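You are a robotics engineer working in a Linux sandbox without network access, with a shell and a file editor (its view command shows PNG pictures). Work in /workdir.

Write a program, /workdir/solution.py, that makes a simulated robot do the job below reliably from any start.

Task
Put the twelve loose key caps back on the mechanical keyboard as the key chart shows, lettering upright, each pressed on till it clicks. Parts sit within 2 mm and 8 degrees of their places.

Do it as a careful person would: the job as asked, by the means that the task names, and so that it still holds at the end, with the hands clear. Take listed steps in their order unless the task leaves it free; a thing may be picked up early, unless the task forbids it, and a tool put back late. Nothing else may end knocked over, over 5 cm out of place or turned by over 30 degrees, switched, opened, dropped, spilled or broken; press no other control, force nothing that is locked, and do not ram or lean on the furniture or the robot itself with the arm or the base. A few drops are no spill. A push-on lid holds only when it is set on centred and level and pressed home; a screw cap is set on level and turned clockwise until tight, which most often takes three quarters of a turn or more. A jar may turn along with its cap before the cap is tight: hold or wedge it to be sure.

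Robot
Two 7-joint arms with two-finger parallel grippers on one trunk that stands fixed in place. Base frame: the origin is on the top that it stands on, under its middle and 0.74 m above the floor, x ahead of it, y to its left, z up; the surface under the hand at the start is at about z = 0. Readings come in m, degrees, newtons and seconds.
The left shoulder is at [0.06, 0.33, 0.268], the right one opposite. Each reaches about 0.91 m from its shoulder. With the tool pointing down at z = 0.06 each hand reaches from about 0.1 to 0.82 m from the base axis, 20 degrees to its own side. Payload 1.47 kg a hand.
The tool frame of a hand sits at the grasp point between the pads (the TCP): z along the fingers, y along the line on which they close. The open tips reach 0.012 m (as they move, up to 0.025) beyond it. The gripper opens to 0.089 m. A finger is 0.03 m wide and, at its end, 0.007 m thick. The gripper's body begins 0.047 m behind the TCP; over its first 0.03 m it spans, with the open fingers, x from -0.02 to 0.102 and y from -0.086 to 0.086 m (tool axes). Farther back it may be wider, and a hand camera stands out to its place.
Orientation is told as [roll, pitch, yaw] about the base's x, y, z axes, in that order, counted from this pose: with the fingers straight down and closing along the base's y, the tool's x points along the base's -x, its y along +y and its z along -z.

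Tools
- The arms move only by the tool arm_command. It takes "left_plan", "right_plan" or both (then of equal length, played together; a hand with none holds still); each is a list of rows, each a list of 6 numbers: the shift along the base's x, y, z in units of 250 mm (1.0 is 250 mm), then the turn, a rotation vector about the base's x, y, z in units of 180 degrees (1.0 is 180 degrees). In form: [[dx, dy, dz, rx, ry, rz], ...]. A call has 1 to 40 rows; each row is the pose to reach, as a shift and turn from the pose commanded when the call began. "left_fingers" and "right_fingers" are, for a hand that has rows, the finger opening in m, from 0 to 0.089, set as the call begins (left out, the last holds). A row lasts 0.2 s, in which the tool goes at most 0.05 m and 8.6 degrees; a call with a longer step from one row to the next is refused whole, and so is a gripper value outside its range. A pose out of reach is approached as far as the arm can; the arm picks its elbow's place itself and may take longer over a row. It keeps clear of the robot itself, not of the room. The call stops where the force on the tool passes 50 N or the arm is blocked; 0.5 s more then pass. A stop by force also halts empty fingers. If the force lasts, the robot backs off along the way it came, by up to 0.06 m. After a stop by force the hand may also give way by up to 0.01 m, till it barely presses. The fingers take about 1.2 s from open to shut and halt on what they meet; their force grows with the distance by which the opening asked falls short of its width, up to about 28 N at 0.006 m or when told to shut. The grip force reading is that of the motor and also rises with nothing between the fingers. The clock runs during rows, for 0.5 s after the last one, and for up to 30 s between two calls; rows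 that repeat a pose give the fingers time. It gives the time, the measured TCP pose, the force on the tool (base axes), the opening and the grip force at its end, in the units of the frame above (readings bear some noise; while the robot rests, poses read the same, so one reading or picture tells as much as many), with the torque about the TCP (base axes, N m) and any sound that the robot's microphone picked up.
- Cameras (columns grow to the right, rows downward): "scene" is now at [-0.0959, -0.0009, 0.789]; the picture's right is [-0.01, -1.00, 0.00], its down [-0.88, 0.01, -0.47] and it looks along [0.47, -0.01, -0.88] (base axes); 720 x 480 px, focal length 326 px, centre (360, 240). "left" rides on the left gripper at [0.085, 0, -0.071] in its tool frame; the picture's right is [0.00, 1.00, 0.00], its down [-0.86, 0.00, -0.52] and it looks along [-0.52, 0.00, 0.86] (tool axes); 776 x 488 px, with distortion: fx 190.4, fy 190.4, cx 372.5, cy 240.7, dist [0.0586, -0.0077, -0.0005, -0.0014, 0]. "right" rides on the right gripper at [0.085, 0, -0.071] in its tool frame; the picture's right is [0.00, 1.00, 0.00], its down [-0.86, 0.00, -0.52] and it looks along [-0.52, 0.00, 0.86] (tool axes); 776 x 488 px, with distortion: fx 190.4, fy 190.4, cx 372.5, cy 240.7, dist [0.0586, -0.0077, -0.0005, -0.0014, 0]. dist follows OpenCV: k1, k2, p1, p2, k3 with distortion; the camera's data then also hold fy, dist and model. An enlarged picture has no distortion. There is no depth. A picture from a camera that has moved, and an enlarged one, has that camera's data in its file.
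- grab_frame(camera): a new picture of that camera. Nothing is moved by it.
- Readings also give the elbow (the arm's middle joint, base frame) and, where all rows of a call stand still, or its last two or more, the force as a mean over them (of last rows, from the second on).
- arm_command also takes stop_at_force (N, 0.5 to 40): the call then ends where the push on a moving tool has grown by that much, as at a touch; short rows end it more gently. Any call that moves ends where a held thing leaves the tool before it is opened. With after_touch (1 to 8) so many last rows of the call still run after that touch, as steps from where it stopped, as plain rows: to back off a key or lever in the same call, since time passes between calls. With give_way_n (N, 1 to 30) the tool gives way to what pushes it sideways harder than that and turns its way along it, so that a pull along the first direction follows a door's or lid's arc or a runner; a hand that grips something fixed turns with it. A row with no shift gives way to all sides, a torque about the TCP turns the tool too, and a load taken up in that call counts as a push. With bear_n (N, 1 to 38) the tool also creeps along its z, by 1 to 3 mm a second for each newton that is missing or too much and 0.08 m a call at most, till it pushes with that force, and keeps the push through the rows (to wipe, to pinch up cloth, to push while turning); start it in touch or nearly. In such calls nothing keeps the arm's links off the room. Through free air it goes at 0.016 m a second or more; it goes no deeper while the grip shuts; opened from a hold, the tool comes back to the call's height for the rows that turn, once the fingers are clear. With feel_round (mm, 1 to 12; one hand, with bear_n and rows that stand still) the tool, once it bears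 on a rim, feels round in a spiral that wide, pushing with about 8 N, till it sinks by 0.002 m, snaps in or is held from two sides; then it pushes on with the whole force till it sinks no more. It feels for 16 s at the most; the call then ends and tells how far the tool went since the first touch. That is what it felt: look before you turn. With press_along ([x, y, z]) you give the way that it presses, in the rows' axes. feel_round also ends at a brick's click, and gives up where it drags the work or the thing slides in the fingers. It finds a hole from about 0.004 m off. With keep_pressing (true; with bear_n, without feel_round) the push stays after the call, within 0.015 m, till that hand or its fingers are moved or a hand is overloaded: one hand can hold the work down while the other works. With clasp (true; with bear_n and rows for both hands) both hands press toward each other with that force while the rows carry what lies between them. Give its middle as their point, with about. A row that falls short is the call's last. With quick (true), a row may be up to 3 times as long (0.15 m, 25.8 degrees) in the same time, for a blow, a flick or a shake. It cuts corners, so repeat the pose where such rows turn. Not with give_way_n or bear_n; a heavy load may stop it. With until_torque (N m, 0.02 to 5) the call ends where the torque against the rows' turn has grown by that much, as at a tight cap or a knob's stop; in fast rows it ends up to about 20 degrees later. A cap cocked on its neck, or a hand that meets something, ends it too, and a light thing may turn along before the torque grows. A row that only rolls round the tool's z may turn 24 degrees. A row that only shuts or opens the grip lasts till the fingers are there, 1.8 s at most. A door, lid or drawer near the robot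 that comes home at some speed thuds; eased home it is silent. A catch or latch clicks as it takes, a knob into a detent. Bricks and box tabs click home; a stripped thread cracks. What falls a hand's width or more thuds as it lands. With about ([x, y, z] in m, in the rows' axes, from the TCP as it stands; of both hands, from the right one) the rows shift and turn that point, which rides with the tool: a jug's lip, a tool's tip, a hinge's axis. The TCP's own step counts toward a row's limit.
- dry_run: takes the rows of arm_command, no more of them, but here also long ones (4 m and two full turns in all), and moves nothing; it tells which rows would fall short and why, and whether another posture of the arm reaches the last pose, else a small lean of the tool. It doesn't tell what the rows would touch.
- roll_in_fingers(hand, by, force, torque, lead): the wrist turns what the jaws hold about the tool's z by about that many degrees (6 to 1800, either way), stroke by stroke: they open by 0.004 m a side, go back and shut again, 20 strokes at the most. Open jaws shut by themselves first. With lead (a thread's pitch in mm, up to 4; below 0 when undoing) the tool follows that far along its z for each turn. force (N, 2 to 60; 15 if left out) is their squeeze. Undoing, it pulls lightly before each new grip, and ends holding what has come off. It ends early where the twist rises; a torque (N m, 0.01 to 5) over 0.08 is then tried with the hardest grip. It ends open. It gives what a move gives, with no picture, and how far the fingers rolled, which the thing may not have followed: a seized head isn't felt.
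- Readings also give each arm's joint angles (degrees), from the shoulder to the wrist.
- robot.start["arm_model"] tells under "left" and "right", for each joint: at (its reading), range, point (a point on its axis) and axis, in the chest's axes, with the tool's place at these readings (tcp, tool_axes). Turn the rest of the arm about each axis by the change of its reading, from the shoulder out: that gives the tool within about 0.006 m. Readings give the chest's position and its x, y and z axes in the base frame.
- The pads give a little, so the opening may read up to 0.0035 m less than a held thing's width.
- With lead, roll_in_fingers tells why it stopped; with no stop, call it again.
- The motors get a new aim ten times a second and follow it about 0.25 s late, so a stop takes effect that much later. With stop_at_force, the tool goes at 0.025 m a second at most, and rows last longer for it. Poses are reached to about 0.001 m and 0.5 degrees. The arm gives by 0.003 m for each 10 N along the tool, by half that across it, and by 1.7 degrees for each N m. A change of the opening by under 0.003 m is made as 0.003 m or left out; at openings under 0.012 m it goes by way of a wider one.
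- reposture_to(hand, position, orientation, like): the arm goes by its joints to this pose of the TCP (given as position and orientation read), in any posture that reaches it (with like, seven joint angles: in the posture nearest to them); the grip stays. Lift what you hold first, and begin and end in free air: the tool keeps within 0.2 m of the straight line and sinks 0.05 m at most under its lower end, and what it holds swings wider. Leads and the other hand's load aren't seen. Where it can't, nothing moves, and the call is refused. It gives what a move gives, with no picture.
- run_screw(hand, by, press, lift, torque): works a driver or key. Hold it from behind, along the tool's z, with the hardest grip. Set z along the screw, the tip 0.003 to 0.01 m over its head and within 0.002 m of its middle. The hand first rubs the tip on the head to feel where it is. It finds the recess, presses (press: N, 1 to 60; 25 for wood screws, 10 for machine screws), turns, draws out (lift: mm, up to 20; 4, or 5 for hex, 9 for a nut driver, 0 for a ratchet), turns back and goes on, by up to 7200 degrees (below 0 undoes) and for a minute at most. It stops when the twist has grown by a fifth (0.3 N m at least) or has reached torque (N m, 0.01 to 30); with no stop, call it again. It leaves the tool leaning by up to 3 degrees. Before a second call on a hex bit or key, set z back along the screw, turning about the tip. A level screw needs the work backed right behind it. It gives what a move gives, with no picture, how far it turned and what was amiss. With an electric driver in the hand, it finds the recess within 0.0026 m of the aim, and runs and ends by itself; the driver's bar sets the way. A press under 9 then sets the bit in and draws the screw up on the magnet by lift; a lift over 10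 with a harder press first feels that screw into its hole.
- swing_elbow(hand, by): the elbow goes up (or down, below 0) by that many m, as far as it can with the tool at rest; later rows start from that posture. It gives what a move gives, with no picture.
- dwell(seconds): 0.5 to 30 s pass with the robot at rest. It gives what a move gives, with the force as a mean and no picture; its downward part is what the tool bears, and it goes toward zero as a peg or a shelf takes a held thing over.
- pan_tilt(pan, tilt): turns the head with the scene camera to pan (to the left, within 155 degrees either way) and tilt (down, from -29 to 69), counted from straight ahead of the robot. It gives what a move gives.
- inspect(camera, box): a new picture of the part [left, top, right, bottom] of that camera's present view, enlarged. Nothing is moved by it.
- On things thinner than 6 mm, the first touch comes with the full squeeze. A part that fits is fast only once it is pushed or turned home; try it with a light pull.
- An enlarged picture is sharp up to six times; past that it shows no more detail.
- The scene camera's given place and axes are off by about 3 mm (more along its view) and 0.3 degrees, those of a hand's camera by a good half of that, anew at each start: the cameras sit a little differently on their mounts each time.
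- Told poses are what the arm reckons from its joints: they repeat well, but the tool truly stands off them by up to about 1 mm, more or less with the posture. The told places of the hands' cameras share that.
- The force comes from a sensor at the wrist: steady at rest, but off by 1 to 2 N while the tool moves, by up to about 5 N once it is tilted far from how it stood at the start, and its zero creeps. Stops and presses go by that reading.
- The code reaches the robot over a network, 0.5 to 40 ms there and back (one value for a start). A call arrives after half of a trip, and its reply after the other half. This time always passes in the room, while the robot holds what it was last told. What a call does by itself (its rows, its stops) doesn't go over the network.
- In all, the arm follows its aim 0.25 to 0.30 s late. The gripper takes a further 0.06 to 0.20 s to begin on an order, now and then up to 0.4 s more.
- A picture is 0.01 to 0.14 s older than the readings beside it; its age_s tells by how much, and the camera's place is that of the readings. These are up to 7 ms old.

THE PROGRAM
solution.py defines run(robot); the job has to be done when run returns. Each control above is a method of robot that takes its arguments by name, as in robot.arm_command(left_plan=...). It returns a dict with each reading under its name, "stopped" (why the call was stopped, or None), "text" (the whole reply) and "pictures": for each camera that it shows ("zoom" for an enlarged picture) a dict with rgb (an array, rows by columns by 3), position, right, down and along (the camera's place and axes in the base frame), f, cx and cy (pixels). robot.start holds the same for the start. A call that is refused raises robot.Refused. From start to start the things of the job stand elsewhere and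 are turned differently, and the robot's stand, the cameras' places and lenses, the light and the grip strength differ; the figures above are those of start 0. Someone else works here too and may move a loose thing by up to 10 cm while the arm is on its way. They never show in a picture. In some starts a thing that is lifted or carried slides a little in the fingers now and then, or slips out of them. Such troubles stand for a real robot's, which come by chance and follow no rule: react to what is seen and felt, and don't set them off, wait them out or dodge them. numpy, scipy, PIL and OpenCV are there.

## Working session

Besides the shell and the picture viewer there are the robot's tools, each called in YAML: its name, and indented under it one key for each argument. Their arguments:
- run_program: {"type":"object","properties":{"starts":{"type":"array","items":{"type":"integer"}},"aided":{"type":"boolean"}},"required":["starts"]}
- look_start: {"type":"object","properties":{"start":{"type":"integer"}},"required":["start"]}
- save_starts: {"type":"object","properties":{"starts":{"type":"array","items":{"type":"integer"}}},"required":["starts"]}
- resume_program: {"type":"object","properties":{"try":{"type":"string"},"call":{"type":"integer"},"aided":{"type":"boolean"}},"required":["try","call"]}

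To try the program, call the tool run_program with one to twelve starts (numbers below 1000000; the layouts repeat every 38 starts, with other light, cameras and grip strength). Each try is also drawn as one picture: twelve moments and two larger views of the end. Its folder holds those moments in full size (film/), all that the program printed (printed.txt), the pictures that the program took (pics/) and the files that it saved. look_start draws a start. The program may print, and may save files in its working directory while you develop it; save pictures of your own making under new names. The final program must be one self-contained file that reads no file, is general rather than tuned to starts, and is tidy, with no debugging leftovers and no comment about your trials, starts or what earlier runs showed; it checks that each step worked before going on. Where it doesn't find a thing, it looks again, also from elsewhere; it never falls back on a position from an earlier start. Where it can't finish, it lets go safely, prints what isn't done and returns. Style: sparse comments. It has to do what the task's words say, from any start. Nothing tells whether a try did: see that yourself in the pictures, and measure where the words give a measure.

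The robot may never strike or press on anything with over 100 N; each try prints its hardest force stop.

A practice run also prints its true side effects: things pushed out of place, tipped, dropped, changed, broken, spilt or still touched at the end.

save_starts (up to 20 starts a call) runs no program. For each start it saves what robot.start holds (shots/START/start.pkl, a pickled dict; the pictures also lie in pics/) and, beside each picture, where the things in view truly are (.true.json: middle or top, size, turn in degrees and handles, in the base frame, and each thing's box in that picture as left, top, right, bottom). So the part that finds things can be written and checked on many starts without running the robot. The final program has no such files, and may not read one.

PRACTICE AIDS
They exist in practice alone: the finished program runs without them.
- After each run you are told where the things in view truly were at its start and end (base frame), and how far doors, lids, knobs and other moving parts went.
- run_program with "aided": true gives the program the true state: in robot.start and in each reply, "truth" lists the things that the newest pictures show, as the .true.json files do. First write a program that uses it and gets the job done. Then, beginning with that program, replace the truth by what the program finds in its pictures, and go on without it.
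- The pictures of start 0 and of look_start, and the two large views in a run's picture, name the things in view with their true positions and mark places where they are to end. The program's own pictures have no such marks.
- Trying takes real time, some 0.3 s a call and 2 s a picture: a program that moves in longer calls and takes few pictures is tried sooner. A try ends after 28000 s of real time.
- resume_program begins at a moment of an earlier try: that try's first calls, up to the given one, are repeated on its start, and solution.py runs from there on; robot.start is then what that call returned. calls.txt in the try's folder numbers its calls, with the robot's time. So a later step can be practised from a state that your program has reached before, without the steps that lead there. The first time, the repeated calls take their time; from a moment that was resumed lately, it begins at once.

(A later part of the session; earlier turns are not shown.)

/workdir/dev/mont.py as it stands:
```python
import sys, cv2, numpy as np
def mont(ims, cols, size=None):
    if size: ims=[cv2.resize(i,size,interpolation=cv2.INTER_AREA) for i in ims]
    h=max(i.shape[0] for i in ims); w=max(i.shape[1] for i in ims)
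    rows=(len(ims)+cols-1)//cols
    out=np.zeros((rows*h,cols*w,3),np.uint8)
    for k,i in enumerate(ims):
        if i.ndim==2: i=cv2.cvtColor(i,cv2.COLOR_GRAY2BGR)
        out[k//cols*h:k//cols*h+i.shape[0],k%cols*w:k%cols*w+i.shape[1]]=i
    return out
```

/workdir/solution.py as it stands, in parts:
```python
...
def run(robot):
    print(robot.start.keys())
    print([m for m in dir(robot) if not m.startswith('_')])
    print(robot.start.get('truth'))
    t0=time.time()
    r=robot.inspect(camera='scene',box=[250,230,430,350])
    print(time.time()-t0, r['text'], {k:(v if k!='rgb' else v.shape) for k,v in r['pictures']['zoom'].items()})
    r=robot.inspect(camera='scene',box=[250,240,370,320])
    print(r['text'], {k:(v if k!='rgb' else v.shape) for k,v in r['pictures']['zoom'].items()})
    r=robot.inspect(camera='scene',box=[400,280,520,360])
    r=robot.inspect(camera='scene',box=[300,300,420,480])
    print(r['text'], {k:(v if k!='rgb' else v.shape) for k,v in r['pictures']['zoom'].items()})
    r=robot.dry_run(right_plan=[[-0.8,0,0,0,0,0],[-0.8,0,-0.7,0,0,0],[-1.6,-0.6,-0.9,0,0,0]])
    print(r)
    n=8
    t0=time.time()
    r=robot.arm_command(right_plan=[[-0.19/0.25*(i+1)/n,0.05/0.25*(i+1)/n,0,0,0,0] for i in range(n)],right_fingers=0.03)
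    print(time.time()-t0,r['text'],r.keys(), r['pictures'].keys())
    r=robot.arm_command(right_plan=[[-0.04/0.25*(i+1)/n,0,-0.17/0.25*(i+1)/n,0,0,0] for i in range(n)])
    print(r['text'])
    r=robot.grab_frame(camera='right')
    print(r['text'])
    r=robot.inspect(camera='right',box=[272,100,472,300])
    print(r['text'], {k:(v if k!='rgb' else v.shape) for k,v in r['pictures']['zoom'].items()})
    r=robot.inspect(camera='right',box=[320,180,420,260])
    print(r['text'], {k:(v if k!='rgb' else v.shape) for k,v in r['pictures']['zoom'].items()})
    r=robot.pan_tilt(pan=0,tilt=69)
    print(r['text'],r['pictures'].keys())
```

```bash
cd /workdir; ls -R runs/004_start0 | head -60; cat runs/004_start0/calls.txt; head -c 9000 runs/004_start0/printed.txt | cut -c1-700
```

```text
runs/004_start0:
calls.txt
film
film.png
pics
printed.txt
solution.py

runs/004_start0/film:
00_0s.png
01_0s.png
02_0s.png
03_6s.png
04_6s.png
05_6s.png
06_6s.png
07_6s.png
08_6s.png
09_6s.png
10_6s.png
11_6s.png

runs/004_start0/pics:
000_left.json
000_left.png
000_right.json
000_right.png
000_scene.json
000_scene.png
001_zoom.json
001_zoom.png
002_zoom.json
002_zoom.png
003_zoom.json
003_zoom.png
004_zoom.json
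004_zoom.png
008_right.json
008_right.png
009_zoom.json
009_zoom.png
010_zoom.json
010_zoom.png
1 0.1 s inspect
2 0.1 s inspect
3 0.1 s inspect
4 0.1 s inspect
5 0.1 s dry_run
6 2.3 s arm_command
7 4.5 s arm_command
8 4.5 s grab_frame
9 4.6 s inspect
10 4.6 s inspect
11 5.7 s pan_tilt
dict_keys(['stopped', 'text', 't', 'left_position', 'left_orientation', 'left_force', 'left_ft_torque', 'left_width', 'left_grasp_force', 'left_joint angles', 'left_elbow', 'right_position', 'right_orientation', 'right_force', 'right_ft_torque', 'right_width', 'right_grasp_force', 'right_joint angles', 'right_elbow', 'chest position', 'chest axes', 'head pan, tilt', 'truth', 'pictures', 'arm_model'])
['Refused', 'start']
[{'name': 'key cap', 'centre': [0.181, 0.348, 0.006], 'size': [0.018, 0.018, 0.012], 'yaw': -142.0, 'tilt': 0, 'foot_top_z': [0.0, 0.012]}, {'name': 'key cap', 'centre': [0.151, 0.257, 0.006], 'size': [0.018, 0.018, 0.012], 'yaw': -92.0, 'tilt': 0, 'foot_top_z': [0.0, 0.012]}, {'name': 'key cap', 'centre': [0.126, -0.268, 0.006], 'size': [0.018, 0.018, 0.012], 'yaw': 178.0, 'tilt': 0, 'foot_top_z': [0.0, 0.012]}, {'name': 'key cap', 'centre': [0.033, -0.155, 0.006], 'size': [0.018, 0.018, 0.012], 'yaw': -111.0, 'tilt': 0, 'foot_top_z': [0.0, 0.012]}, {'name': 'key cap', 'centre': [0.052, -0.219, 0.006], 'size': [0.018, 0.018, 0.012], 'yaw': 22.0, 'tilt': 0, 'foot_top_z': [0.0, 0.012]}, {'nam
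0.5023159980773926 4.00 times; it has an f, cx and cy of its own {'position': array([-0.0959, -0.0009,  0.789 ]), 'right': array([-0.015 , -0.9999,  0.    ]), 'down': array([-0.8844,  0.0133, -0.4665]), 'along': array([ 0.4665, -0.007 , -0.8845]), 'f': 1302.5, 'cx': 440.0, 'cy': 40.0, 'age_s': 0.038, 'rgb': (480, 720, 3)}
6.00 times; it has an f, cx and cy of its own {'position': array([-0.0959, -0.0009,  0.789 ]), 'right': array([-0.015 , -0.9999,  0.    ]), 'down': array([-0.8844,  0.0133, -0.4665]), 'along': array([ 0.4665, -0.007 , -0.8845]), 'f': 1953.8, 'cx': 660.0, 'cy': 0.0, 'age_s': 0.025, 'rgb': (480, 720, 3)}
2.67 times; it has an f, cx and cy of its own {'position': array([-0.0959, -0.0009,  0.789 ]), 'right': array([-0.015 , -0.9999,  0.    ]), 'down': array([-0.8844,  0.0133, -0.4665]), 'along': array([ 0.4665, -0.007 , -0.8845]), 'f': 868.3, 'cx': 360.0, 'cy': -160.0, 'age_s': 0.042, 'rgb': (480, 720, 3)}
{'stopped': None, 'text': "right hand would fall short: row 3 (row 3: the arm would meet the robot's body; short by 0.05 m and 0.0 degrees; another posture of the arm reaches the last pose)", 'right hand would fall short': "row 3 (row 3: the arm would meet the robot's body; short by 0.05 m and 0.0 degrees; another posture of the arm reaches the last pose)", 'truth': [{'name': 'key cap', 'centre': [0.181, 0.348, 0.006], 'size': [0.018, 0.018, 0.012], 'yaw': -142.0, 'tilt': 0, 'foot_top_z': [0.0, 0.012]}, {'name': 'key cap', 'centre': [0.151, 0.257, 0.006], 'size': [0.018, 0.018, 0.012], 'yaw': -92.0, 'tilt': 0, 'foot_top_z': [0.0, 0.012]}, {'name': 'key cap', 'centre': [0.126, -0.268, 0.006],
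1.152144432067871 t: 2.3
left_position: [0.4133, 0.4528, 0.2761]
left_orientation: [0.0, -0.1, 0.0]
left_force: [-0.1, -0.2, 0.1]
left_ft_torque: [0.03, -0.02, 0.0]
left_width: 0.0887
left_grasp_force: 0.0
left_joint angles: [-66.8, -27.3, 39.9, 128.4, 17.9, 73.9, 144.6]
left_elbow: [0.0519, 0.226, 0.547]
right_position: [0.2722, 0.0316, 0.2454]
right_orientation: [0.0, 0.1, -0.2]
right_force: [-0.2, 0.1, 0.5]
right_ft_torque: [-0.01, -0.03, 0.01]
right_width: 0.0299
right_grasp_force: 0.1
right_joint angles: [33.9, -11.2, 24.0, 125.0, 5.1, 65.4, -124.4]
right_elbow: [0.0401, -0.3178, 0.5651]
right joints allow a turn about the tool's z of: [330.0, -50.0]
chest position: [-0.0001, -0.0002, 0.2678]
chest axes: [[1.0, 0.0, 0.0], [0.0, 1.0, 0.0], [0.0, 0.0, 1.0]]
head pan, tilt: [-0.9, 62.2] dict_keys(['stopped', 'text', 't', 'left_position', 'left_orientation', 'left_force', 'left_ft_torque', 'left_width', 'left_grasp_force', 'left_joint angles', 'left_elbow', 'right_position', 'right_orientation', 'right_force', 'right_ft_torque', 'right_width', 'right_grasp_force', 'right_joint angles', 'right_elbow', "right joints allow a turn about the tool's z of", 'chest position', 'chest axes', 'head pan, tilt', 'truth', 'pictures']) dict_keys([])
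t: 4.5
left_position: [0.4133, 0.4528, 0.2761]
left_orientation: [0.0, -0.1, 0.0]
left_force: [0.2, -0.1, 0.0]
left_ft_torque: [0.02, 0.03, 0.0]
left_width: 0.0887
left_grasp_force: 0.0
left_joint angles: [-66.8, -27.3, 39.9, 128.5, 17.9, 73.8, 144.6]
left_elbow: [0.0519, 0.226, 0.547]
right_position: [0.2312, 0.0318, 0.0755]
right_orientation: [0.0, 0.1, -0.2]
right_force: [0.2, 0.0, -0.1]
right_ft_torque: [-0.01, 0.02, 0.0]
right_width: 0.0299
right_grasp_force: 0.0
right_joint angles: [36.1, 2.7, 28.4, 142.5, -2.1, 35.2, -113.7]
right_elbow: [0.0939, -0.2741, 0.5581]
right joints allow a turn about the tool's z of: [290.0, -60.0]
chest position: [-0.0001, -0.0002, 0.2678]
chest axes: [[1.0, 0.0, 0.0], [0.0, 1.0, 0.0], [0.0, 0.0, 1.0]]
head pan, tilt: [-0.9, 62.2]
taken
2.49 times; it has an f, cx and cy of its own {'position': array([0.148 , 0.0311, 0.147 ]), 'right': array([ 4.2e-03,  1.0e+00, -6.0e-04]), 'down': array([ 0.8569, -0.0032,  0.5155]), 'along': array([ 0.5155, -0.0028, -0.8569]), 'f': 474.2, 'cx': 388.5, 'cy': 340.4, 'age_s': 0.016, 'rgb': (487, 776, 3)}
6.12 times; it has an f, cx and cy of its own {'position': array([0.148 , 0.0311, 0.147 ]), 'right': array([ 4.2e-03,  1.0e+00, -6.0e-04]), 'down': array([ 0.8569, -0.0032,  0.5155]), 'along': array([ 0.5155, -0.0028, -0.8569]), 'f': 1165.7, 'cx': 402.6, 'cy': 369.2, 'age_s': 0.036, 'rgb': (487, 776, 3)}
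t: 5.7
left_position: [0.4133, 0.4528, 0.2761]
left_orientation: [0.0, -0.1, 0.0]
left_force: [-0.1, -0.1, -0.1
```

View /workdir/runs/004_start0/film.png

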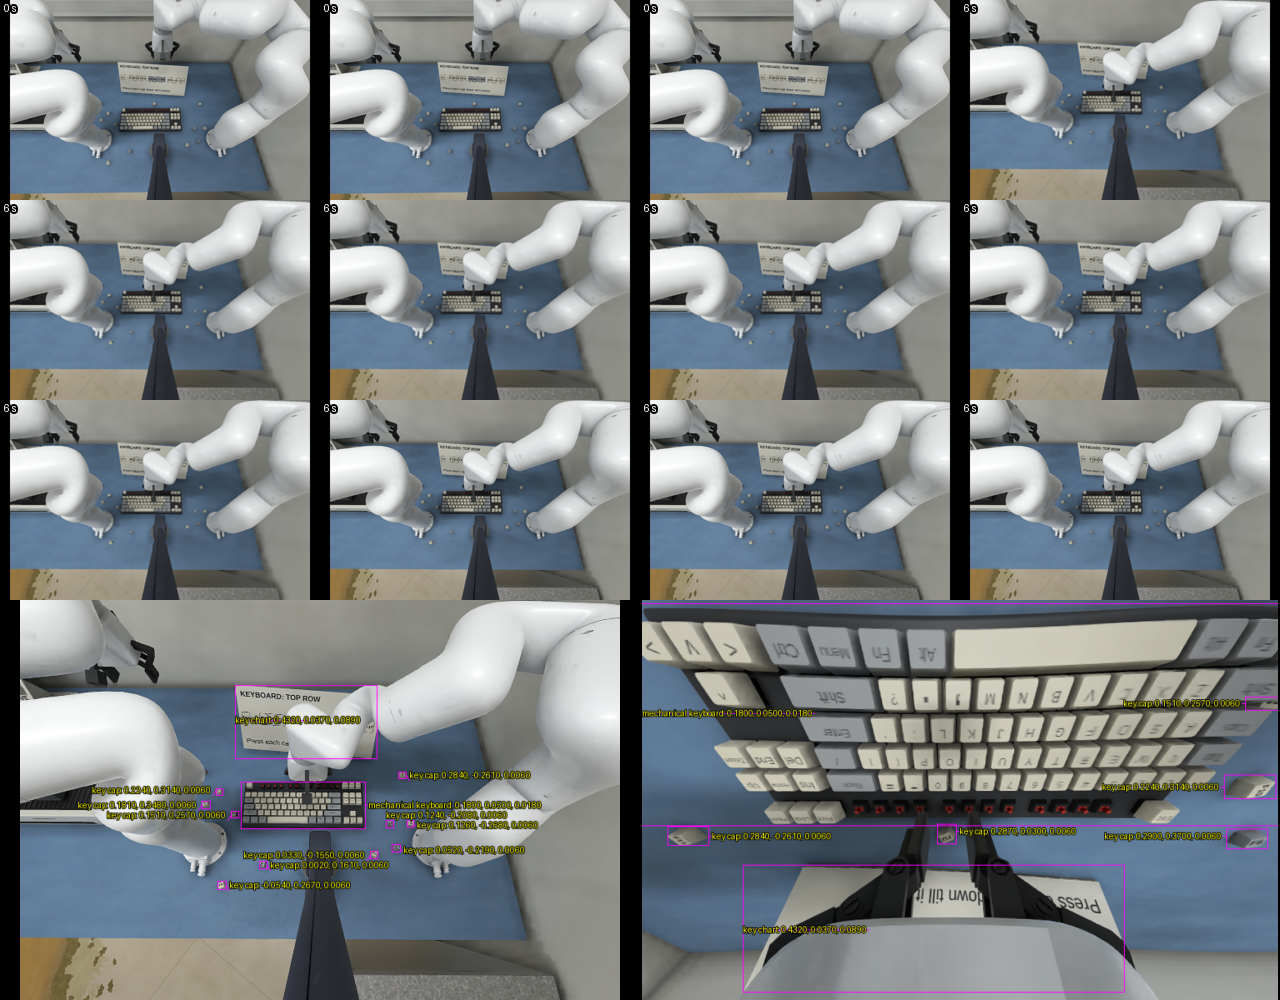

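```bash
cd /workdir/dev; python3 -c "
from mont import *
d='../runs/004_start0/pics/'
cv2.imwrite('a.png',mont([cv2.imread(d+f) for f in ['001_zoom.png','002_zoom.png','003_zoom.png','004_zoom.png','009_zoom.png','010_zoom.png']],2))"
```

```text
(no output)
```

View /workdir/dev/a.png

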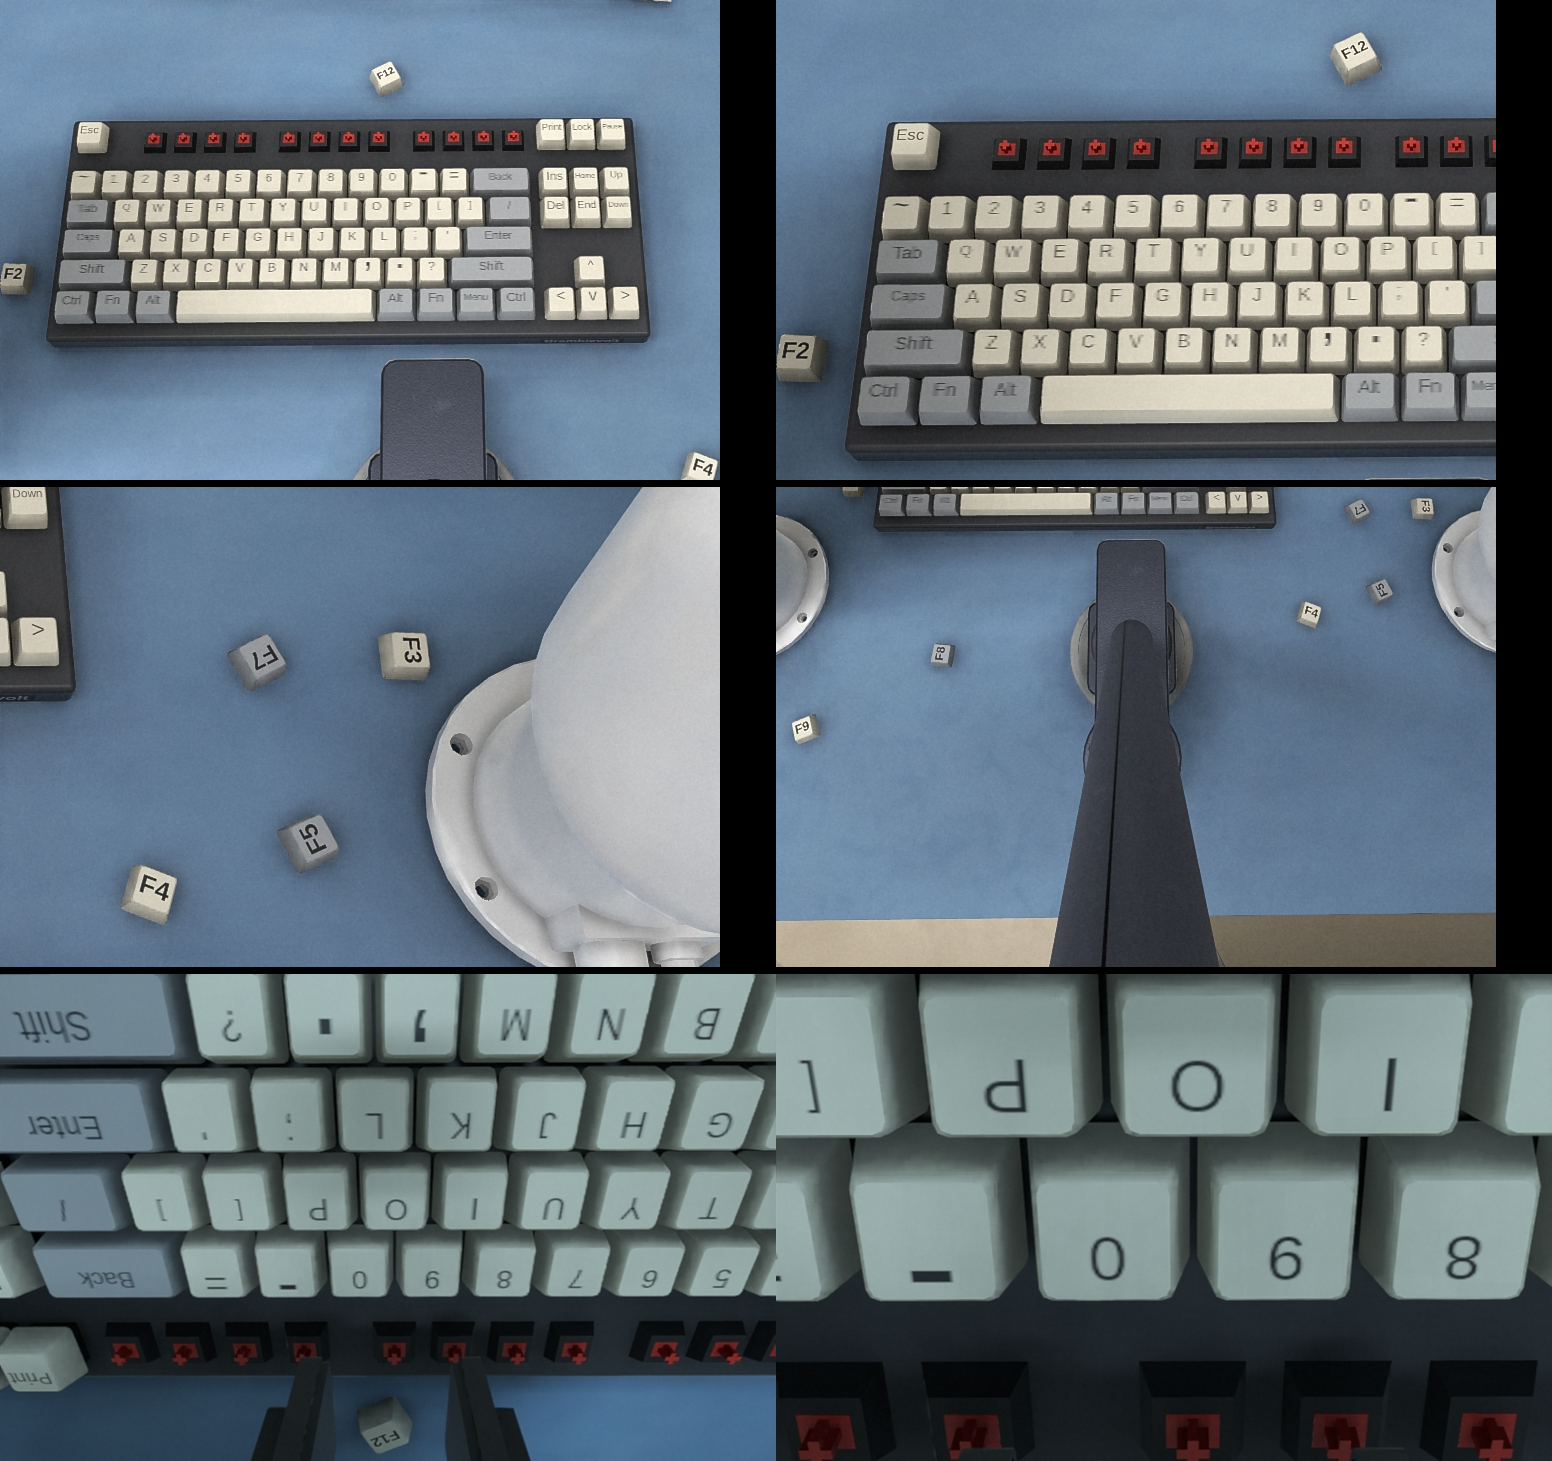

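```bash
cd /workdir/dev; cat > xlib.py <<'E'
import numpy as np, time, cv2, pickle
from scipy.spatial.transform import Rotation as Rot
np.set_printoptions(precision=4,suppress=True,linewidth=200)
R0=np.diag([-1.,1,-1])
def rz(a): return Rot.from_euler('z',a,degrees=True).as_matrix()
def ry(a): return Rot.from_euler('y',a,degrees=True).as_matrix()
def rx(a): return Rot.from_euler('x',a,degrees=True).as_matrix()
def down(yaw): return rz(yaw)@R0
class X:
    def __init__(s,robot):
        s.r=robot; s.last=robot.start; s.cmd={}
        for h in('left','right'): s.sync(h)
    def pose(s,h):
        return np.array(s.last[h+'_position']),Rot.from_euler('xyz',s.last[h+'_orientation'],degrees=True).as_matrix()@R0
    def sync(s,h): s.cmd[h]=s.pose(h)
    def show(s,h,tag=''):
        l=s.last
        extra={k:v for k,v in l.items() if not k.startswith(('left_','right_','chest','head','left joints','right joints')) and k not in('text','truth','pictures','t','arm_model') and v}
        print(tag,'t',l['t'],l[h+'_position'],l[h+'_orientation'],'F',l[h+'_force'],'w',l[h+'_width'],l[h+'_grasp_force'],'q',l[h+'_joint angles'],extra)
    def go(s,h,p=None,R=None,w=None,step=0.03,hold=0,tag='',**kw):
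        p0,Ra=s.cmd[h]
        p=p0 if p is None else np.array(p,float); R=Ra if R is None else R
        rv=Rot.from_matrix(R@Ra.T).as_rotvec(degrees=True); d=p-p0
        n=int(max(1,np.ceil(np.linalg.norm(d)/step),np.ceil(np.linalg.norm(rv)/8)))
        rows=[list(np.r_[d/.25,rv/180]*(i+1)/n) for i in range(n)]
        rows+=[rows[-1]]*hold
        a={h+'_plan':rows}
        if w is not None: a[h+'_fingers']=w
        s.last=s.r.arm_command(**a,**kw)
        s.cmd[h]=(p,R)
        if s.last['stopped'] or kw: s.sync(h)
        if tag is not None: s.show(h,tag)
        return s.last
    def rel(s,h,d,**kw): return s.go(h,s.cmd[h][0]+np.array(d),**kw)
    def fine(s,h,p,n=2):
        for i in range(n):
            e=np.array(p)-s.pose(h)[0]
            if np.abs(e).max()<0.00015: break
            s.rel(h,e,hold=2,tag=None)
    def rep(s,h,p,R,like=None,tag='rep'):
        a=dict(hand=h,position=list(map(float,p)),orientation=list(Rot.from_matrix(R@R0.T).as_euler('xyz',degrees=True)))
        if like is not None: a['like']=list(map(float,like))
        try: s.last=s.r.reposture_to(**a)
        except s.r.Refused as e: print('REFUSED',e); return False
        s.cmd[h]=(np.array(p,float),R); s.show(h,tag); return True
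    def zoom(s,cam,box): return s.r.inspect(camera=cam,box=[int(b) for b in box])
    def caps(s,r=None):
        r=r or s.last
        return [(t['centre'],t['yaw'],t['tilt']) for t in r['truth'] if t['name']=='key cap']
E
cat > e1.py <<'E'
def run(robot):
    x=X(robot); h='right'
    x.go(h,[0.284,-0.15,0.26],down(0),w=0.032)
    x.go(h,[0.24,-0.2,0.06],down(7))
    for w in (0.032,0.018,0.0,0.06):
        x.go(h,[0.24,-0.2,0.032],w=w,hold=5)
        x.go(h,[0.24,-0.2,0.01],stop_at_force=3,step=0.001,tag='touch')
        x.last=robot.dwell(seconds=0.5); x.show(h,'dwell')
    x.go(h,[0.24,-0.2,0.06],w=0.032)
    x.go(h,[0.284,-0.261,0.06],down(7),hold=2)
    x.zoom(h,[300,200,450,340])
    x.go(h,[0.284,-0.261,0.031],down(7),hold=2,step=0.01)
    x.fine(h,[0.284,-0.261,0.031]); x.show(h)
    x.zoom(h,[300,200,450,340])
    x.go(h,w=0.0,hold=6,tag='grip')
    r=x.zoom(h,[300,200,450,340]); print(x.caps(r))
    x.rel(h,[0,0,0.05])
    r=x.zoom(h,[300,200,450,340]); print(x.caps(r))
    x.go(h,[0.233,0.0,0.085],down(-90),hold=2)
    r=x.zoom(h,[300,200,450,340]); print(x.caps(r))
    robot.grab_frame(camera=h)
    # side view with the left camera
    x.go('left',[0.25,0.3,0.25],down(0))
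    x.go('left',[0.233,0.2,0.07],down(-90)@ry(-15),w=0.089)
    robot.grab_frame(camera='left')
    x.zoom('left',[250,50,500,300])
E
cat xlib.py e1.py > ../solution.py
```

```text
(no output)
```

run_program:
  starts: [0]
  aided: true

```text
start 0: the program ran to its end; ended at 44 s after 32 calls; force stops 0; side effects: key cap is still touched; picture: runs/005_start0/film.png
truly, at the start (base frame, m): key cap middle [0.181, 0.348, 0.006], turned -142.0 degrees; key cap middle [0.151, 0.257, 0.006], turned -92.0 degrees; key cap middle [0.126, -0.268, 0.006], turned 178.0 degrees; key cap middle [0.033, -0.155, 0.006], turned -111.0 degrees; key cap middle [0.052, -0.219, 0.006], turned 22.0 degrees; key cap middle [0.29, 0.37, 0.006], turned 106.0 degrees; key cap middle [0.124, -0.208, 0.006], turned 115.0 degrees; key cap middle [0.002, 0.161, 0.006], turned -6.0 degrees; key cap middle [-0.054, 0.267, 0.006], turned -69.0 degrees; key cap middle [0.224, 0.314, 0.006], turned 15.0 degrees; key cap middle [0.284, -0.261, 0.006], turned 7.0 degrees; key cap middle [0.287, 0.03, 0.006], turned -62.0 degrees; key chart middle [0.432, 0.037, 0.089], turned -95.0 degrees; mechanical keyboard middle [0.18, 0.05, 0.018], turned -90.0 degrees; colour ink cartridge middle [0.221, 0.749, 0.11], turned -90.0 degrees; black ink cartridge middle [0.221, 0.776, 0.11], turned -90.0 degrees
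truly, at the end (base frame, m): key cap middle [0.151, 0.257, 0.006], turned -92.0 degrees; key cap middle [0.126, -0.268, 0.006], turned 178.0 degrees; key cap middle [0.033, -0.155, 0.006], turned -111.0 degrees; key cap middle [0.052, -0.219, 0.006], turned 22.0 degrees; key cap middle [0.29, 0.37, 0.006], turned 106.0 degrees; key cap middle [0.124, -0.208, 0.006], turned 115.0 degrees; key cap middle [0.002, 0.161, 0.006], turned -6.0 degrees; key cap middle [-0.054, 0.267, 0.006], turned -69.0 degrees; key cap middle [0.224, 0.314, 0.006], turned 15.0 degrees; key cap middle [0.233, 0.0, 0.061], turned -90.0 degrees; key cap middle [0.287, 0.03, 0.006], turned -62.0 degrees; mechanical keyboard middle [0.18, 0.05, 0.018], turned -90.0 degrees; key chart middle [0.432, 0.037, 0.089], turned -95.0 degrees
3, -155.5] {}
 t 28.4 [0.284, -0.262, 0.0598] [0.2, 0.2, 7.3] F [-0.3, 0.3, -0.1] w 0.032 0.0 q [18.7, -28.7, -2.7, 175.3, -1.8, 33.5, -169.5] {}
 t 30.0 [0.2834, -0.2619, 0.0306] [0.2, 0.1, 7.3] F [0.0, 0.2, -0.1] w 0.0316 0.1 q [21.9, -19.6, -7.1, 176.2, -5.5, 23.5, -167.1] {}
 t 32.2 [0.2835, -0.2609, 0.0306] [0.2, 0.1, 7.3] F [0.1, 0.0, -0.6] w 0.0316 0.1 q [22.1, -19.5, -7.0, 176.2, -5.4, 23.4, -166.9] {}
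grip t 34.6 [0.2835, -0.2609, 0.0305] [0.2, 0.1, 7.3] F [-0.1, -0.1, -0.5] w 0.0156 28.0 q [22.1, -19.5, -7.0, 176.2, -5.4, 23.4, -166.9] {}
[([0.181, 0.348, 0.006], -142.0, 0), ([0.151, 0.257, 0.006], -92.0, 0), ([0.126, -0.268, 0.006], 178.0, 0), ([0.033, -0.155, 0.006], -111.0, 0), ([0.052, -0.219, 0.006], 22.0, 0), ([0.29, 0.37, 0.006], 106.0, 0), ([0.124, -0.208, 0.006], 115.0, 0), ([0.002, 0.161, 0.006], -6.0, 0), ([-0.054, 0.267, 0.006], -69.0, 0), ([0.224, 0.314, 0.006], 15.0, 0), ([0.284, -0.261, 0.006], 7.0, 0), ([0.287, 0.03, 0.006], -62.0, 0)]
 t 35.6 [0.2838, -0.2609, 0.0811] [0.2, 0.2, 7.3] F [0.4, 0.1, 0.0] w 0.0156 28.0 q [22.1, -34.3, -6.7, 174.0, -5.5, 40.4, -166.6] {}
[([0.181, 0.348, 0.006], -142.0, 0), ([0.151, 0.257, 0.006], -92.0, 0), ([0.126, -0.268, 0.006], 178.0, 0), ([0.033, -0.155, 0.006], -111.0, 0), ([0.052, -0.219, 0.006], 22.0, 0), ([0.29, 0.37, 0.006], 106.0, 0), ([0.124, -0.208, 0.006], 115.0, 0), ([0.002, 0.161, 0.006], -6.0, 0), ([-0.054, 0.267, 0.006], -69.0, 0), ([0.224, 0.314, 0.006], 15.0, 0), ([0.284, -0.261, 0.056], 7.0, 0), ([0.287, 0.03, 0.006], -62.0, 0)]
 t 39.1 [0.2331, -0.0001, 0.0854] [-0.1, 0.1, -89.7] F [0.2, 0.1, -0.4] w 0.0156 28.0 q [23.4, -5.0, 39.3, 147.8, 5.6, 36.1, -32.2] {}
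[([0.181, 0.348, 0.006], -142.0, 0), ([0.151, 0.257, 0.006], -92.0, 0), ([0.126, -0.268, 0.006], 178.0, 0), ([0.033, -0.155, 0.006], -111.0, 0), ([0.052, -0.219, 0.006], 22.0, 0), ([0.29, 0.37, 0.006], 106.0, 0), ([0.124, -0.208, 0.006], 115.0, 0), ([0.002, 0.161, 0.006], -6.0, 0), ([-0.054, 0.267, 0.006], -69.0, 0), ([0.224, 0.314, 0.006], 15.0, 0), ([0.233, 0.0, 0.061], -90.0, 0), ([0.287, 0.03, 0.006], -62.0, 0)]
 t 41.3 [0.2495, 0.3, 0.2495] [0.1, -0.2, 0.0] F [0.3, 1.1, 0.0] w 0.0887 0.2 q [-41.6, -74.7, 29.5, 155.1, 28.7, 96.3, 150.5] {}
 t 44.2 [0.2369, 0.2225, 0.1109] [-1.9, -11.8, -69.6] F [-0.5, 0.3, 0.2] w 0.0887 0.1 q [5.1, -63.9, 23.8, 180.6, 37.2, 60.7, 108.8] {'left hand out of reach, approached as far as the arm can': "row 10 (row 10: the arm would meet the robot's body; short by 0.012 m and 5.0 degrees)"}
```

```bash
cd /workdir/dev; head -18 ../runs/005_start0/printed.txt | cut -c1-330; python3 -c "
from mont import *
import glob
f=sorted(glob.glob('../runs/005_start0/pics/*.png'))[3:]
print(f)
cv2.imwrite('a.png',mont([cv2.imread(x) for x in f],3,(660,415)))"
```

```text
 t 2.2 [0.2842, -0.1505, 0.2598] [0.2, 0.0, 0.1] F [0.3, 0.2, -0.6] w 0.032 0.1 q [26.5, -38.8, 9.7, 144.8, 6.4, 73.6, -147.9] {}
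 t 4.3 [0.2399, -0.2009, 0.0597] [0.2, 0.1, 6.8] F [-0.3, 0.2, -0.2] w 0.032 0.0 q [30.0, -32.8, 8.3, 177.6, 8.1, 35.3, -156.5] {}
 t 6.0 [0.2394, -0.2004, 0.032] [0.0, 0.0, 6.8] F [0.0, 0.0, 0.0] w 0.032 0.1 q [30.2, -23.4, 8.7, 178.6, 8.3, 24.8, -156.1] {}
touch t 8.4 [0.2404, -0.2, 0.0248] [0.0, 0.0, 6.8] F [0.0, 0.2, 0.0] w 0.032 0.0 q [30.2, -20.4, 8.7, 178.5, 8.2, 21.9, -156.0] {'stopped': "stopped in row 9 (right hand): the force on the tool changed by as much as was asked; the commanded pose now lies on the row's line, as far along as the tool got", 'stopped in row 9 (right 
dwell t 9.4 [0.2402, -0.2, 0.0248] [0.0, 0.0, 6.8] F [-0.1, 0.2, 0.0] w 0.032 0.1 q [30.2, -20.4, 8.7, 178.5, 8.2, 21.9, -156.0] {}
 t 11.1 [0.2394, -0.2001, 0.0317] [0.0, 0.0, 6.8] F [0.1, 0.1, -0.4] w 0.018 0.0 q [30.4, -23.2, 8.6, 178.5, 8.1, 24.7, -155.9] {}
touch t 13.4 [0.2396, -0.1999, 0.0252] [0.0, 0.1, 6.8] F [0.1, 0.3, 0.2] w 0.018 0.0 q [30.4, -20.7, 8.6, 178.5, 8.1, 22.1, -155.9] {'stopped': "stopped in row 9 (right hand): the force on the tool changed by as much as was asked; the commanded pose now lies on the row's line, as far along as the tool got", 'stopped in row 9 (ri
dwell t 14.5 [0.2395, -0.1999, 0.0252] [0.0, 0.0, 6.8] F [0.1, 0.2, 0.2] w 0.018 0.1 q [30.4, -20.7, 8.6, 178.6, 8.1, 22.1, -155.9] {}
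 t 16.2 [0.2394, -0.2, 0.0317] [0.0, 0.0, 6.8] F [0.2, 0.2, -0.1] w 0.0 22.6 q [30.5, -23.3, 8.4, 178.6, 8.0, 24.7, -155.8] {}
touch t 18.7 [0.2404, -0.2001, 0.0241] [0.0, 0.1, 6.8] F [0.0, -0.1, 0.1] w 0.0 21.2 q [30.3, -20.2, 8.4, 178.5, 7.9, 21.8, -155.9] {'stopped': "stopped in row 10 (right hand): the force on the tool changed by as much as was asked; the commanded pose now lies on the row's line, as far along as the tool got", 'stopped in row 10 (
dwell t 19.7 [0.2404, -0.2001, 0.0241] [0.0, 0.1, 6.8] F [0.0, -0.2, 0.1] w 0.0 22.5 q [30.3, -20.2, 8.4, 178.5, 7.9, 21.8, -155.9] {}
 t 21.4 [0.2391, -0.1999, 0.0321] [0.1, -0.1, 6.8] F [0.1, 0.3, -0.3] w 0.0597 0.1 q [30.7, -23.5, 8.3, 178.7, 7.9, 24.7, -155.7] {}
touch t 24.5 [0.24, -0.1997, 0.0209] [0.0, -0.1, 6.8] F [0.2, 0.4, 0.8] w 0.06 0.1 q [30.5, -19.0, 8.3, 178.6, 7.8, 20.3, -155.7] {'stopped': "stopped in row 13 (right hand): the force on the tool changed by as much as was asked; the commanded pose now lies on the row's line, as far along as the tool got", 'stopped in row 13 (ri
dwell t 25.5 [0.2399, -0.1997, 0.0209] [0.0, -0.1, 6.8] F [0.4, 0.5, 0.9] w 0.06 0.4 q [30.5, -19.1, 8.3, 178.6, 7.7, 20.3, -155.7] {}
 t 26.9 [0.2394, -0.2009, 0.0601] [0.0, 0.0, 6.8] F [0.0, 0.1, 0.1] w 0.032 0.2 q [30.8, -33.1, 7.4, 177.7, 7.0, 35.3, -155.5] {}
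 t 28.4 [0.284, -0.262, 0.0598] [0.2, 0.2, 7.3] F [-0.3, 0.3, -0.1] w 0.032 0.0 q [18.7, -28.7, -2.7, 175.3, -1.8, 33.5, -169.5] {}
 t 30.0 [0.2834, -0.2619, 0.0306] [0.2, 0.1, 7.3] F [0.0, 0.2, -0.1] w 0.0316 0.1 q [21.9, -19.6, -7.1, 176.2, -5.5, 23.5, -167.1] {}
 t 32.2 [0.2835, -0.2609, 0.0306] [0.2, 0.1, 7.3] F [0.1, 0.0, -0.6] w 0.0316 0.1 q [22.1, -19.5, -7.0, 176.2, -5.4, 23.4, -166.9] {}
['../runs/005_start0/pics/022_zoom.png', '../runs/005_start0/pics/027_zoom.png', '../runs/005_start0/pics/029_zoom.png', '../runs/005_start0/pics/031_zoom.png', '../runs/005_start0/pics/034_zoom.png', '../runs/005_start0/pics/035_right.png', '../runs/005_start0/pics/039_left.png', '../runs/005_start0/pics/040_zoom.png']
```

View /workdir/dev/a.png

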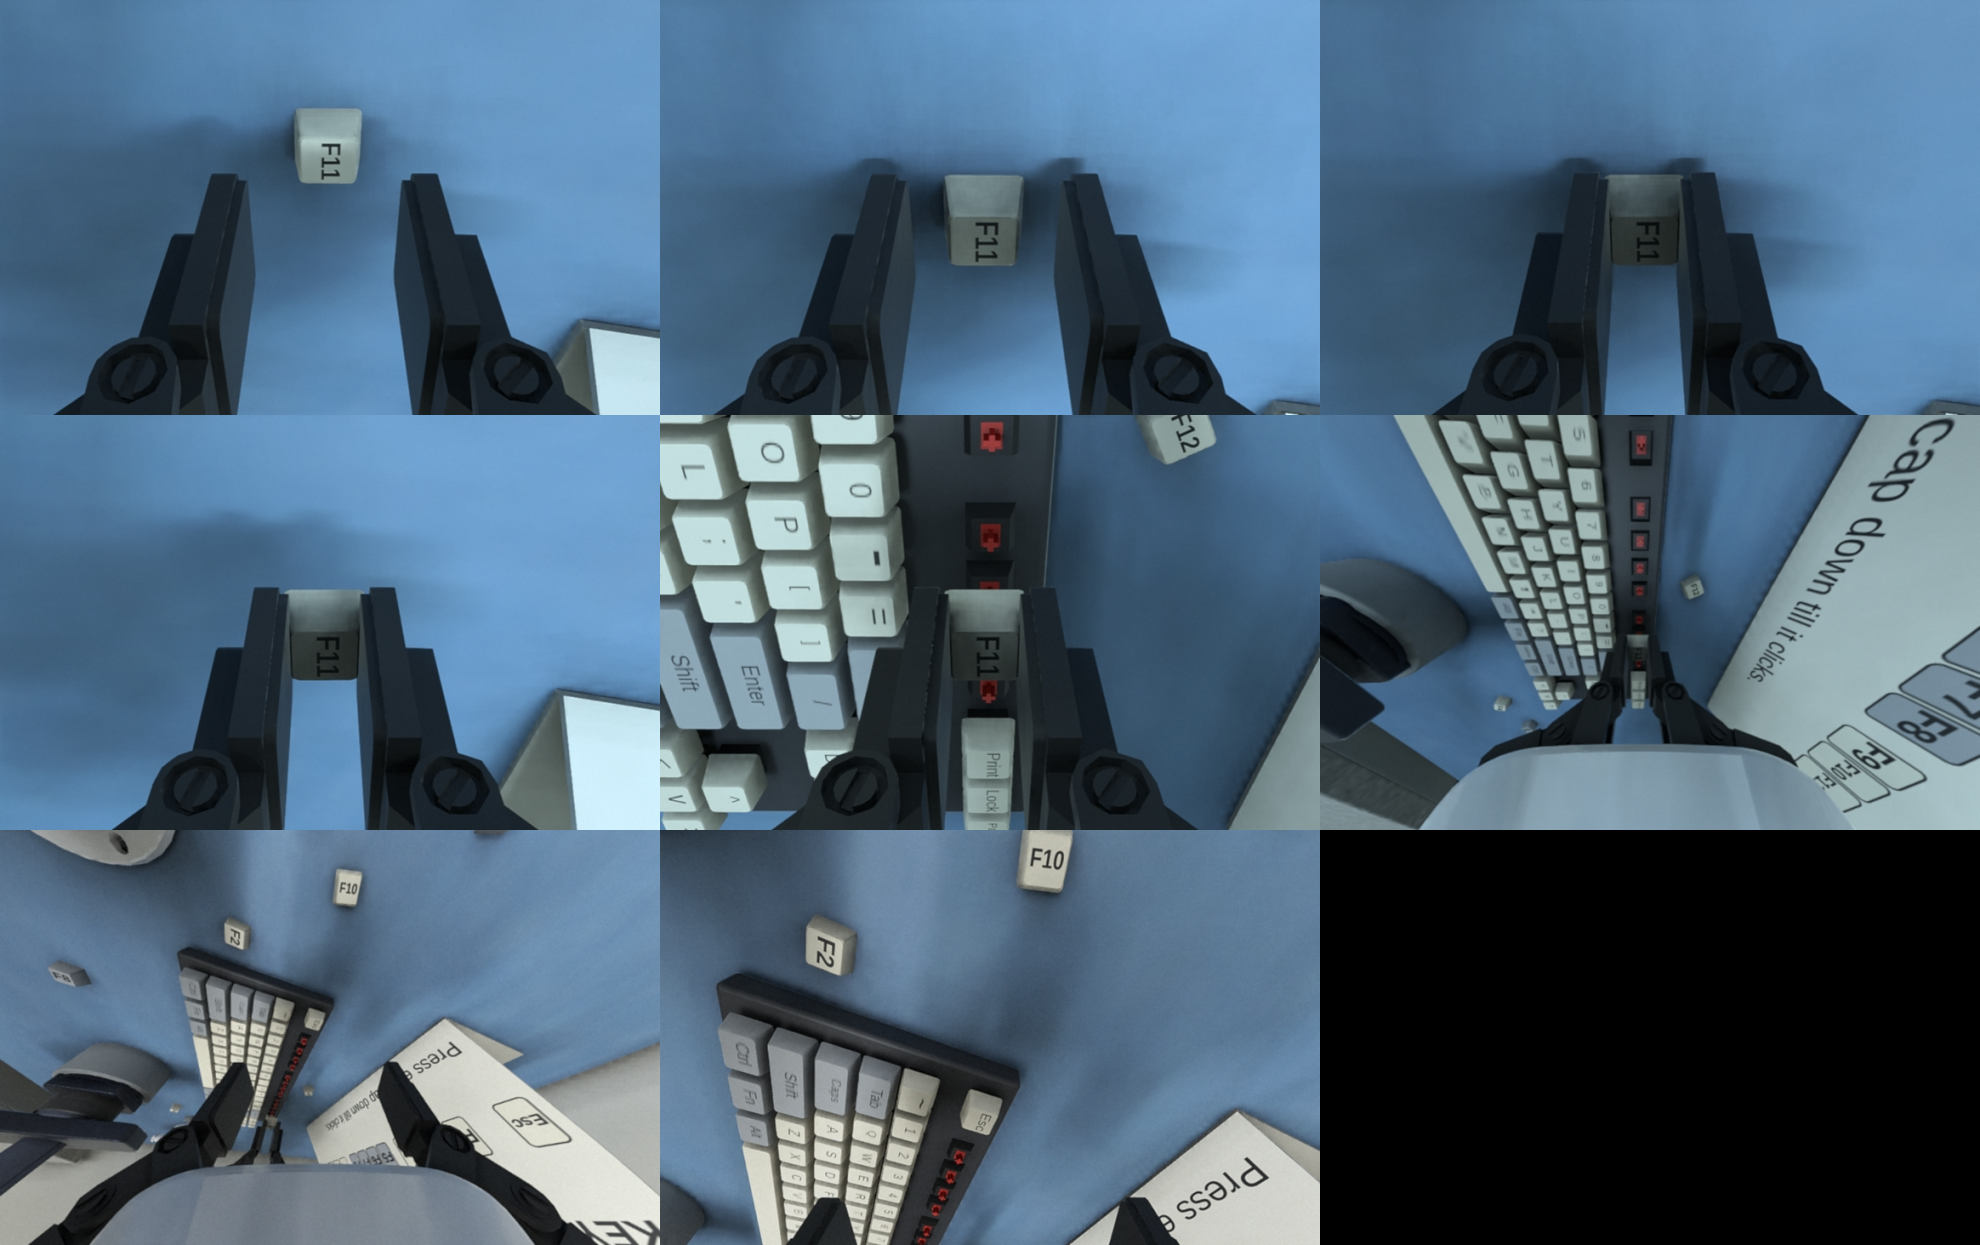

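```bash
cd /workdir/dev; cat ../runs/005_start0/calls.txt | sed -n 28,36p; cat > e2.py <<'E'
def mine(r): return [(t['centre'],t['yaw'],t['tilt'],t['foot_top_z']) for t in r['truth'] if t['name']=='key cap' and t['centre'][2]>0.015]
def run(robot):
    x=X(robot); h='right'
    x.go(h,[0.2324,-0.0333,0.068],down(-90),hold=2)
    x.fine(h,[0.2324,-0.0333,0.068]); x.show(h)
    r=x.zoom(h,[320,210,425,320]); print(mine(r))
    for i in range(26):
        r=x.rel(h,[0,0,-0.0007],hold=2,tag=None)
        print(r[h+'_position'],r[h+'_force'],r[h+'_width'],mine(r),r.get('sound'),[k for k in r if 'sound' in k or 'hear' in k or 'micro' in k])
        if 'click' in r['text']: print(r['text'])
        if i%6==5: x.zoom(h,[320,210,425,320])
        if abs(r[h+'_force'][2])>30: break
    x.go(h,w=0.024,hold=4)
    r=x.zoom(h,[320,210,425,320]); print(mine(r))
    x.rel(h,[0,0,0.02])
    r=x.zoom(h,[320,210,425,320]); print(mine(r))
E
cat xlib.py e2.py > ../solution.py
```

```text
28 39.1 s grab_frame
29 41.3 s arm_command
30 44.2 s arm_command
31 44.2 s grab_frame
32 44.2 s inspect
```

resume_program:
  try: "runs/005_start0"
  call: 33
  aided: true

```text
refused: call: 1 to 32 in that try
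```

resume_program:
  try: "runs/005_start0"
  call: 28
  aided: true

```text
start 0: the program ran to its end; ended at 75 s after 38 calls; force stops 0; side effects: none; picture: runs/006_start0/film.png
truly, at the start (base frame, m): key cap middle [0.181, 0.348, 0.006], turned -142.0 degrees; key cap middle [0.151, 0.257, 0.006], turned -92.0 degrees; key cap middle [0.126, -0.268, 0.006], turned 178.0 degrees; key cap middle [0.033, -0.155, 0.006], turned -111.0 degrees; key cap middle [0.052, -0.219, 0.006], turned 22.0 degrees; key cap middle [0.29, 0.37, 0.006], turned 106.0 degrees; key cap middle [0.124, -0.208, 0.006], turned 115.0 degrees; key cap middle [0.002, 0.161, 0.006], turned -6.0 degrees; key cap middle [-0.054, 0.267, 0.006], turned -69.0 degrees; key cap middle [0.224, 0.314, 0.006], turned 15.0 degrees; key cap middle [0.284, -0.261, 0.006], turned 7.0 degrees; key cap middle [0.287, 0.03, 0.006], turned -62.0 degrees; key chart middle [0.432, 0.037, 0.089], turned -95.0 degrees; mechanical keyboard middle [0.18, 0.05, 0.018], turned -90.0 degrees; colour ink cartridge middle [0.221, 0.749, 0.11], turned -90.0 degrees; black ink cartridge middle [0.221, 0.776, 0.11], turned -90.0 degrees
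truly, at the end (base frame, m): key cap middle [0.181, 0.348, 0.006], turned -142.0 degrees; key cap middle [0.151, 0.257, 0.006], turned -92.0 degrees; key cap middle [0.126, -0.268, 0.006], turned 178.0 degrees; key cap middle [0.033, -0.155, 0.006], turned -111.0 degrees; key cap middle [0.052, -0.219, 0.006], turned 22.0 degrees; key cap middle [0.29, 0.37, 0.006], turned 106.0 degrees; key cap middle [0.124, -0.208, 0.006], turned 115.0 degrees; key cap middle [0.002, 0.161, 0.006], turned -6.0 degrees; key cap middle [-0.054, 0.267, 0.006], turned -69.0 degrees; key cap middle [0.224, 0.314, 0.006], turned 15.0 degrees; key cap middle [0.235, -0.034, 0.03], turned -90.0 degrees; key cap middle [0.287, 0.03, 0.006], turned -62.0 degrees; mechanical keyboard middle [0.18, 0.05, 0.018], turned -90.0 degrees; key chart middle [0.432, 0.037, 0.089], turned -95.0 degrees; colour ink cartridge middle [0.221, 0.749, 0.11], turned -90.0 degrees; black ink cartridge middle [0.221, 0.776, 0.11], turned -90.0 degrees
0.033, 0.045])] None []
[0.2331, -0.0328, 0.0637] [0.2, -0.2, 0.0] 0.0156 [([0.234, -0.033, 0.039], -90.0, 0, [0.033, 0.045])] None []
[0.2331, -0.033, 0.0624] [0.1, 0.0, 0.0] 0.0156 [([0.234, -0.033, 0.038], -90.0, 0, [0.032, 0.044])] None []
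[0.233, -0.0329, 0.0613] [0.3, -0.2, 0.0] 0.0156 [([0.234, -0.033, 0.037], -90.0, 0, [0.031, 0.043])] None []
[0.233, -0.0329, 0.0613] [0.3, -0.1, 0.0] 0.0156 [([0.234, -0.033, 0.037], -90.0, 0, [0.031, 0.043])] None []
[0.2329, -0.0329, 0.0606] [0.2, 0.1, -0.5] 0.0156 [([0.234, -0.033, 0.036], -90.0, 0, [0.03, 0.041])] None []
[0.2329, -0.0329, 0.0594] [0.4, 0.4, -0.2] 0.0156 [([0.234, -0.033, 0.035], -90.0, 0, [0.029, 0.04])] None []
[0.2331, -0.0328, 0.0584] [0.4, 0.3, 0.0] 0.0156 [([0.234, -0.033, 0.034], -90.0, 0, [0.028, 0.039])] None []
[0.2331, -0.0328, 0.0585] [0.5, 0.4, -0.1] 0.0156 [([0.234, -0.033, 0.034], -90.0, 0, [0.028, 0.039])] None []
[0.2334, -0.0333, 0.0574] [3.1, -0.7, -0.1] 0.0156 [([0.234, -0.033, 0.033], -90.0, 0, [0.027, 0.039])] None []
[0.2335, -0.0332, 0.0572] [3.4, -0.8, 1.4] 0.0156 [([0.234, -0.033, 0.032], -90.0, 1, [0.027, 0.038])] None []
[0.2335, -0.0332, 0.0571] [3.5, -1.0, 1.9] 0.0156 [([0.234, -0.033, 0.032], -90.0, 1, [0.027, 0.038])] None []
[0.2337, -0.0331, 0.0571] [3.0, -1.9, 4.1] 0.0156 [([0.235, -0.033, 0.032], -90.0, 1, [0.026, 0.038])] None []
[0.2338, -0.0331, 0.0571] [2.6, -2.3, 5.2] 0.0156 [([0.235, -0.033, 0.032], -90.0, 1, [0.026, 0.038])] None []
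[0.2339, -0.0332, 0.0569] [2.3, -3.1, 7.3] 0.0156 [([0.235, -0.033, 0.032], -90.0, 1, [0.026, 0.038])] None []
[0.2339, -0.0332, 0.0569] [2.3, -3.1, 7.3] 0.0156 [([0.235, -0.033, 0.032], -90.0, 1, [0.026, 0.038])] None []
[0.2339, -0.0333, 0.0547] [2.0, -3.3, 5.3] 0.0156 [([0.234, -0.033, 0.03], -90.0, 1, [0.024, 0.036])] None ['heard']
[0.2339, -0.0333, 0.0547] [1.6, -5.6, 9.2] 0.0156 [([0.234, -0.033, 0.03], -90.0, 1, [0.024, 0.036])] None []
[0.2339, -0.0333, 0.0547] [1.5, -5.6, 9.2] 0.0156 [([0.234, -0.033, 0.03], -90.0, 1, [0.024, 0.036])] None []
[0.2339, -0.0332, 0.0547] [0.9, -6.8, 12.5] 0.0156 [([0.234, -0.033, 0.03], -90.0, 1, [0.024, 0.036])] None []
 t 74.5 [0.2339, -0.0333, 0.0547] [0.5, -0.3, -90.3] F [0.3, 0.5, 0.3] w 0.0248 0.2 q [22.4, -4.5, 38.3, 154.6, 4.6, 29.0, -33.1] {}
[([0.235, -0.034, 0.03], -90.0, 0, [0.024, 0.036])]
 t 75.3 [0.2321, -0.0333, 0.0705] [0.0, 0.3, -90.3] F [0.3, 0.4, 0.1] w 0.0248 0.0 q [23.8, -8.4, 37.3, 154.4, 9.7, 32.4, -37.0] {}
[([0.235, -0.034, 0.03], -90.0, 0, [0.024, 0.036])]
```

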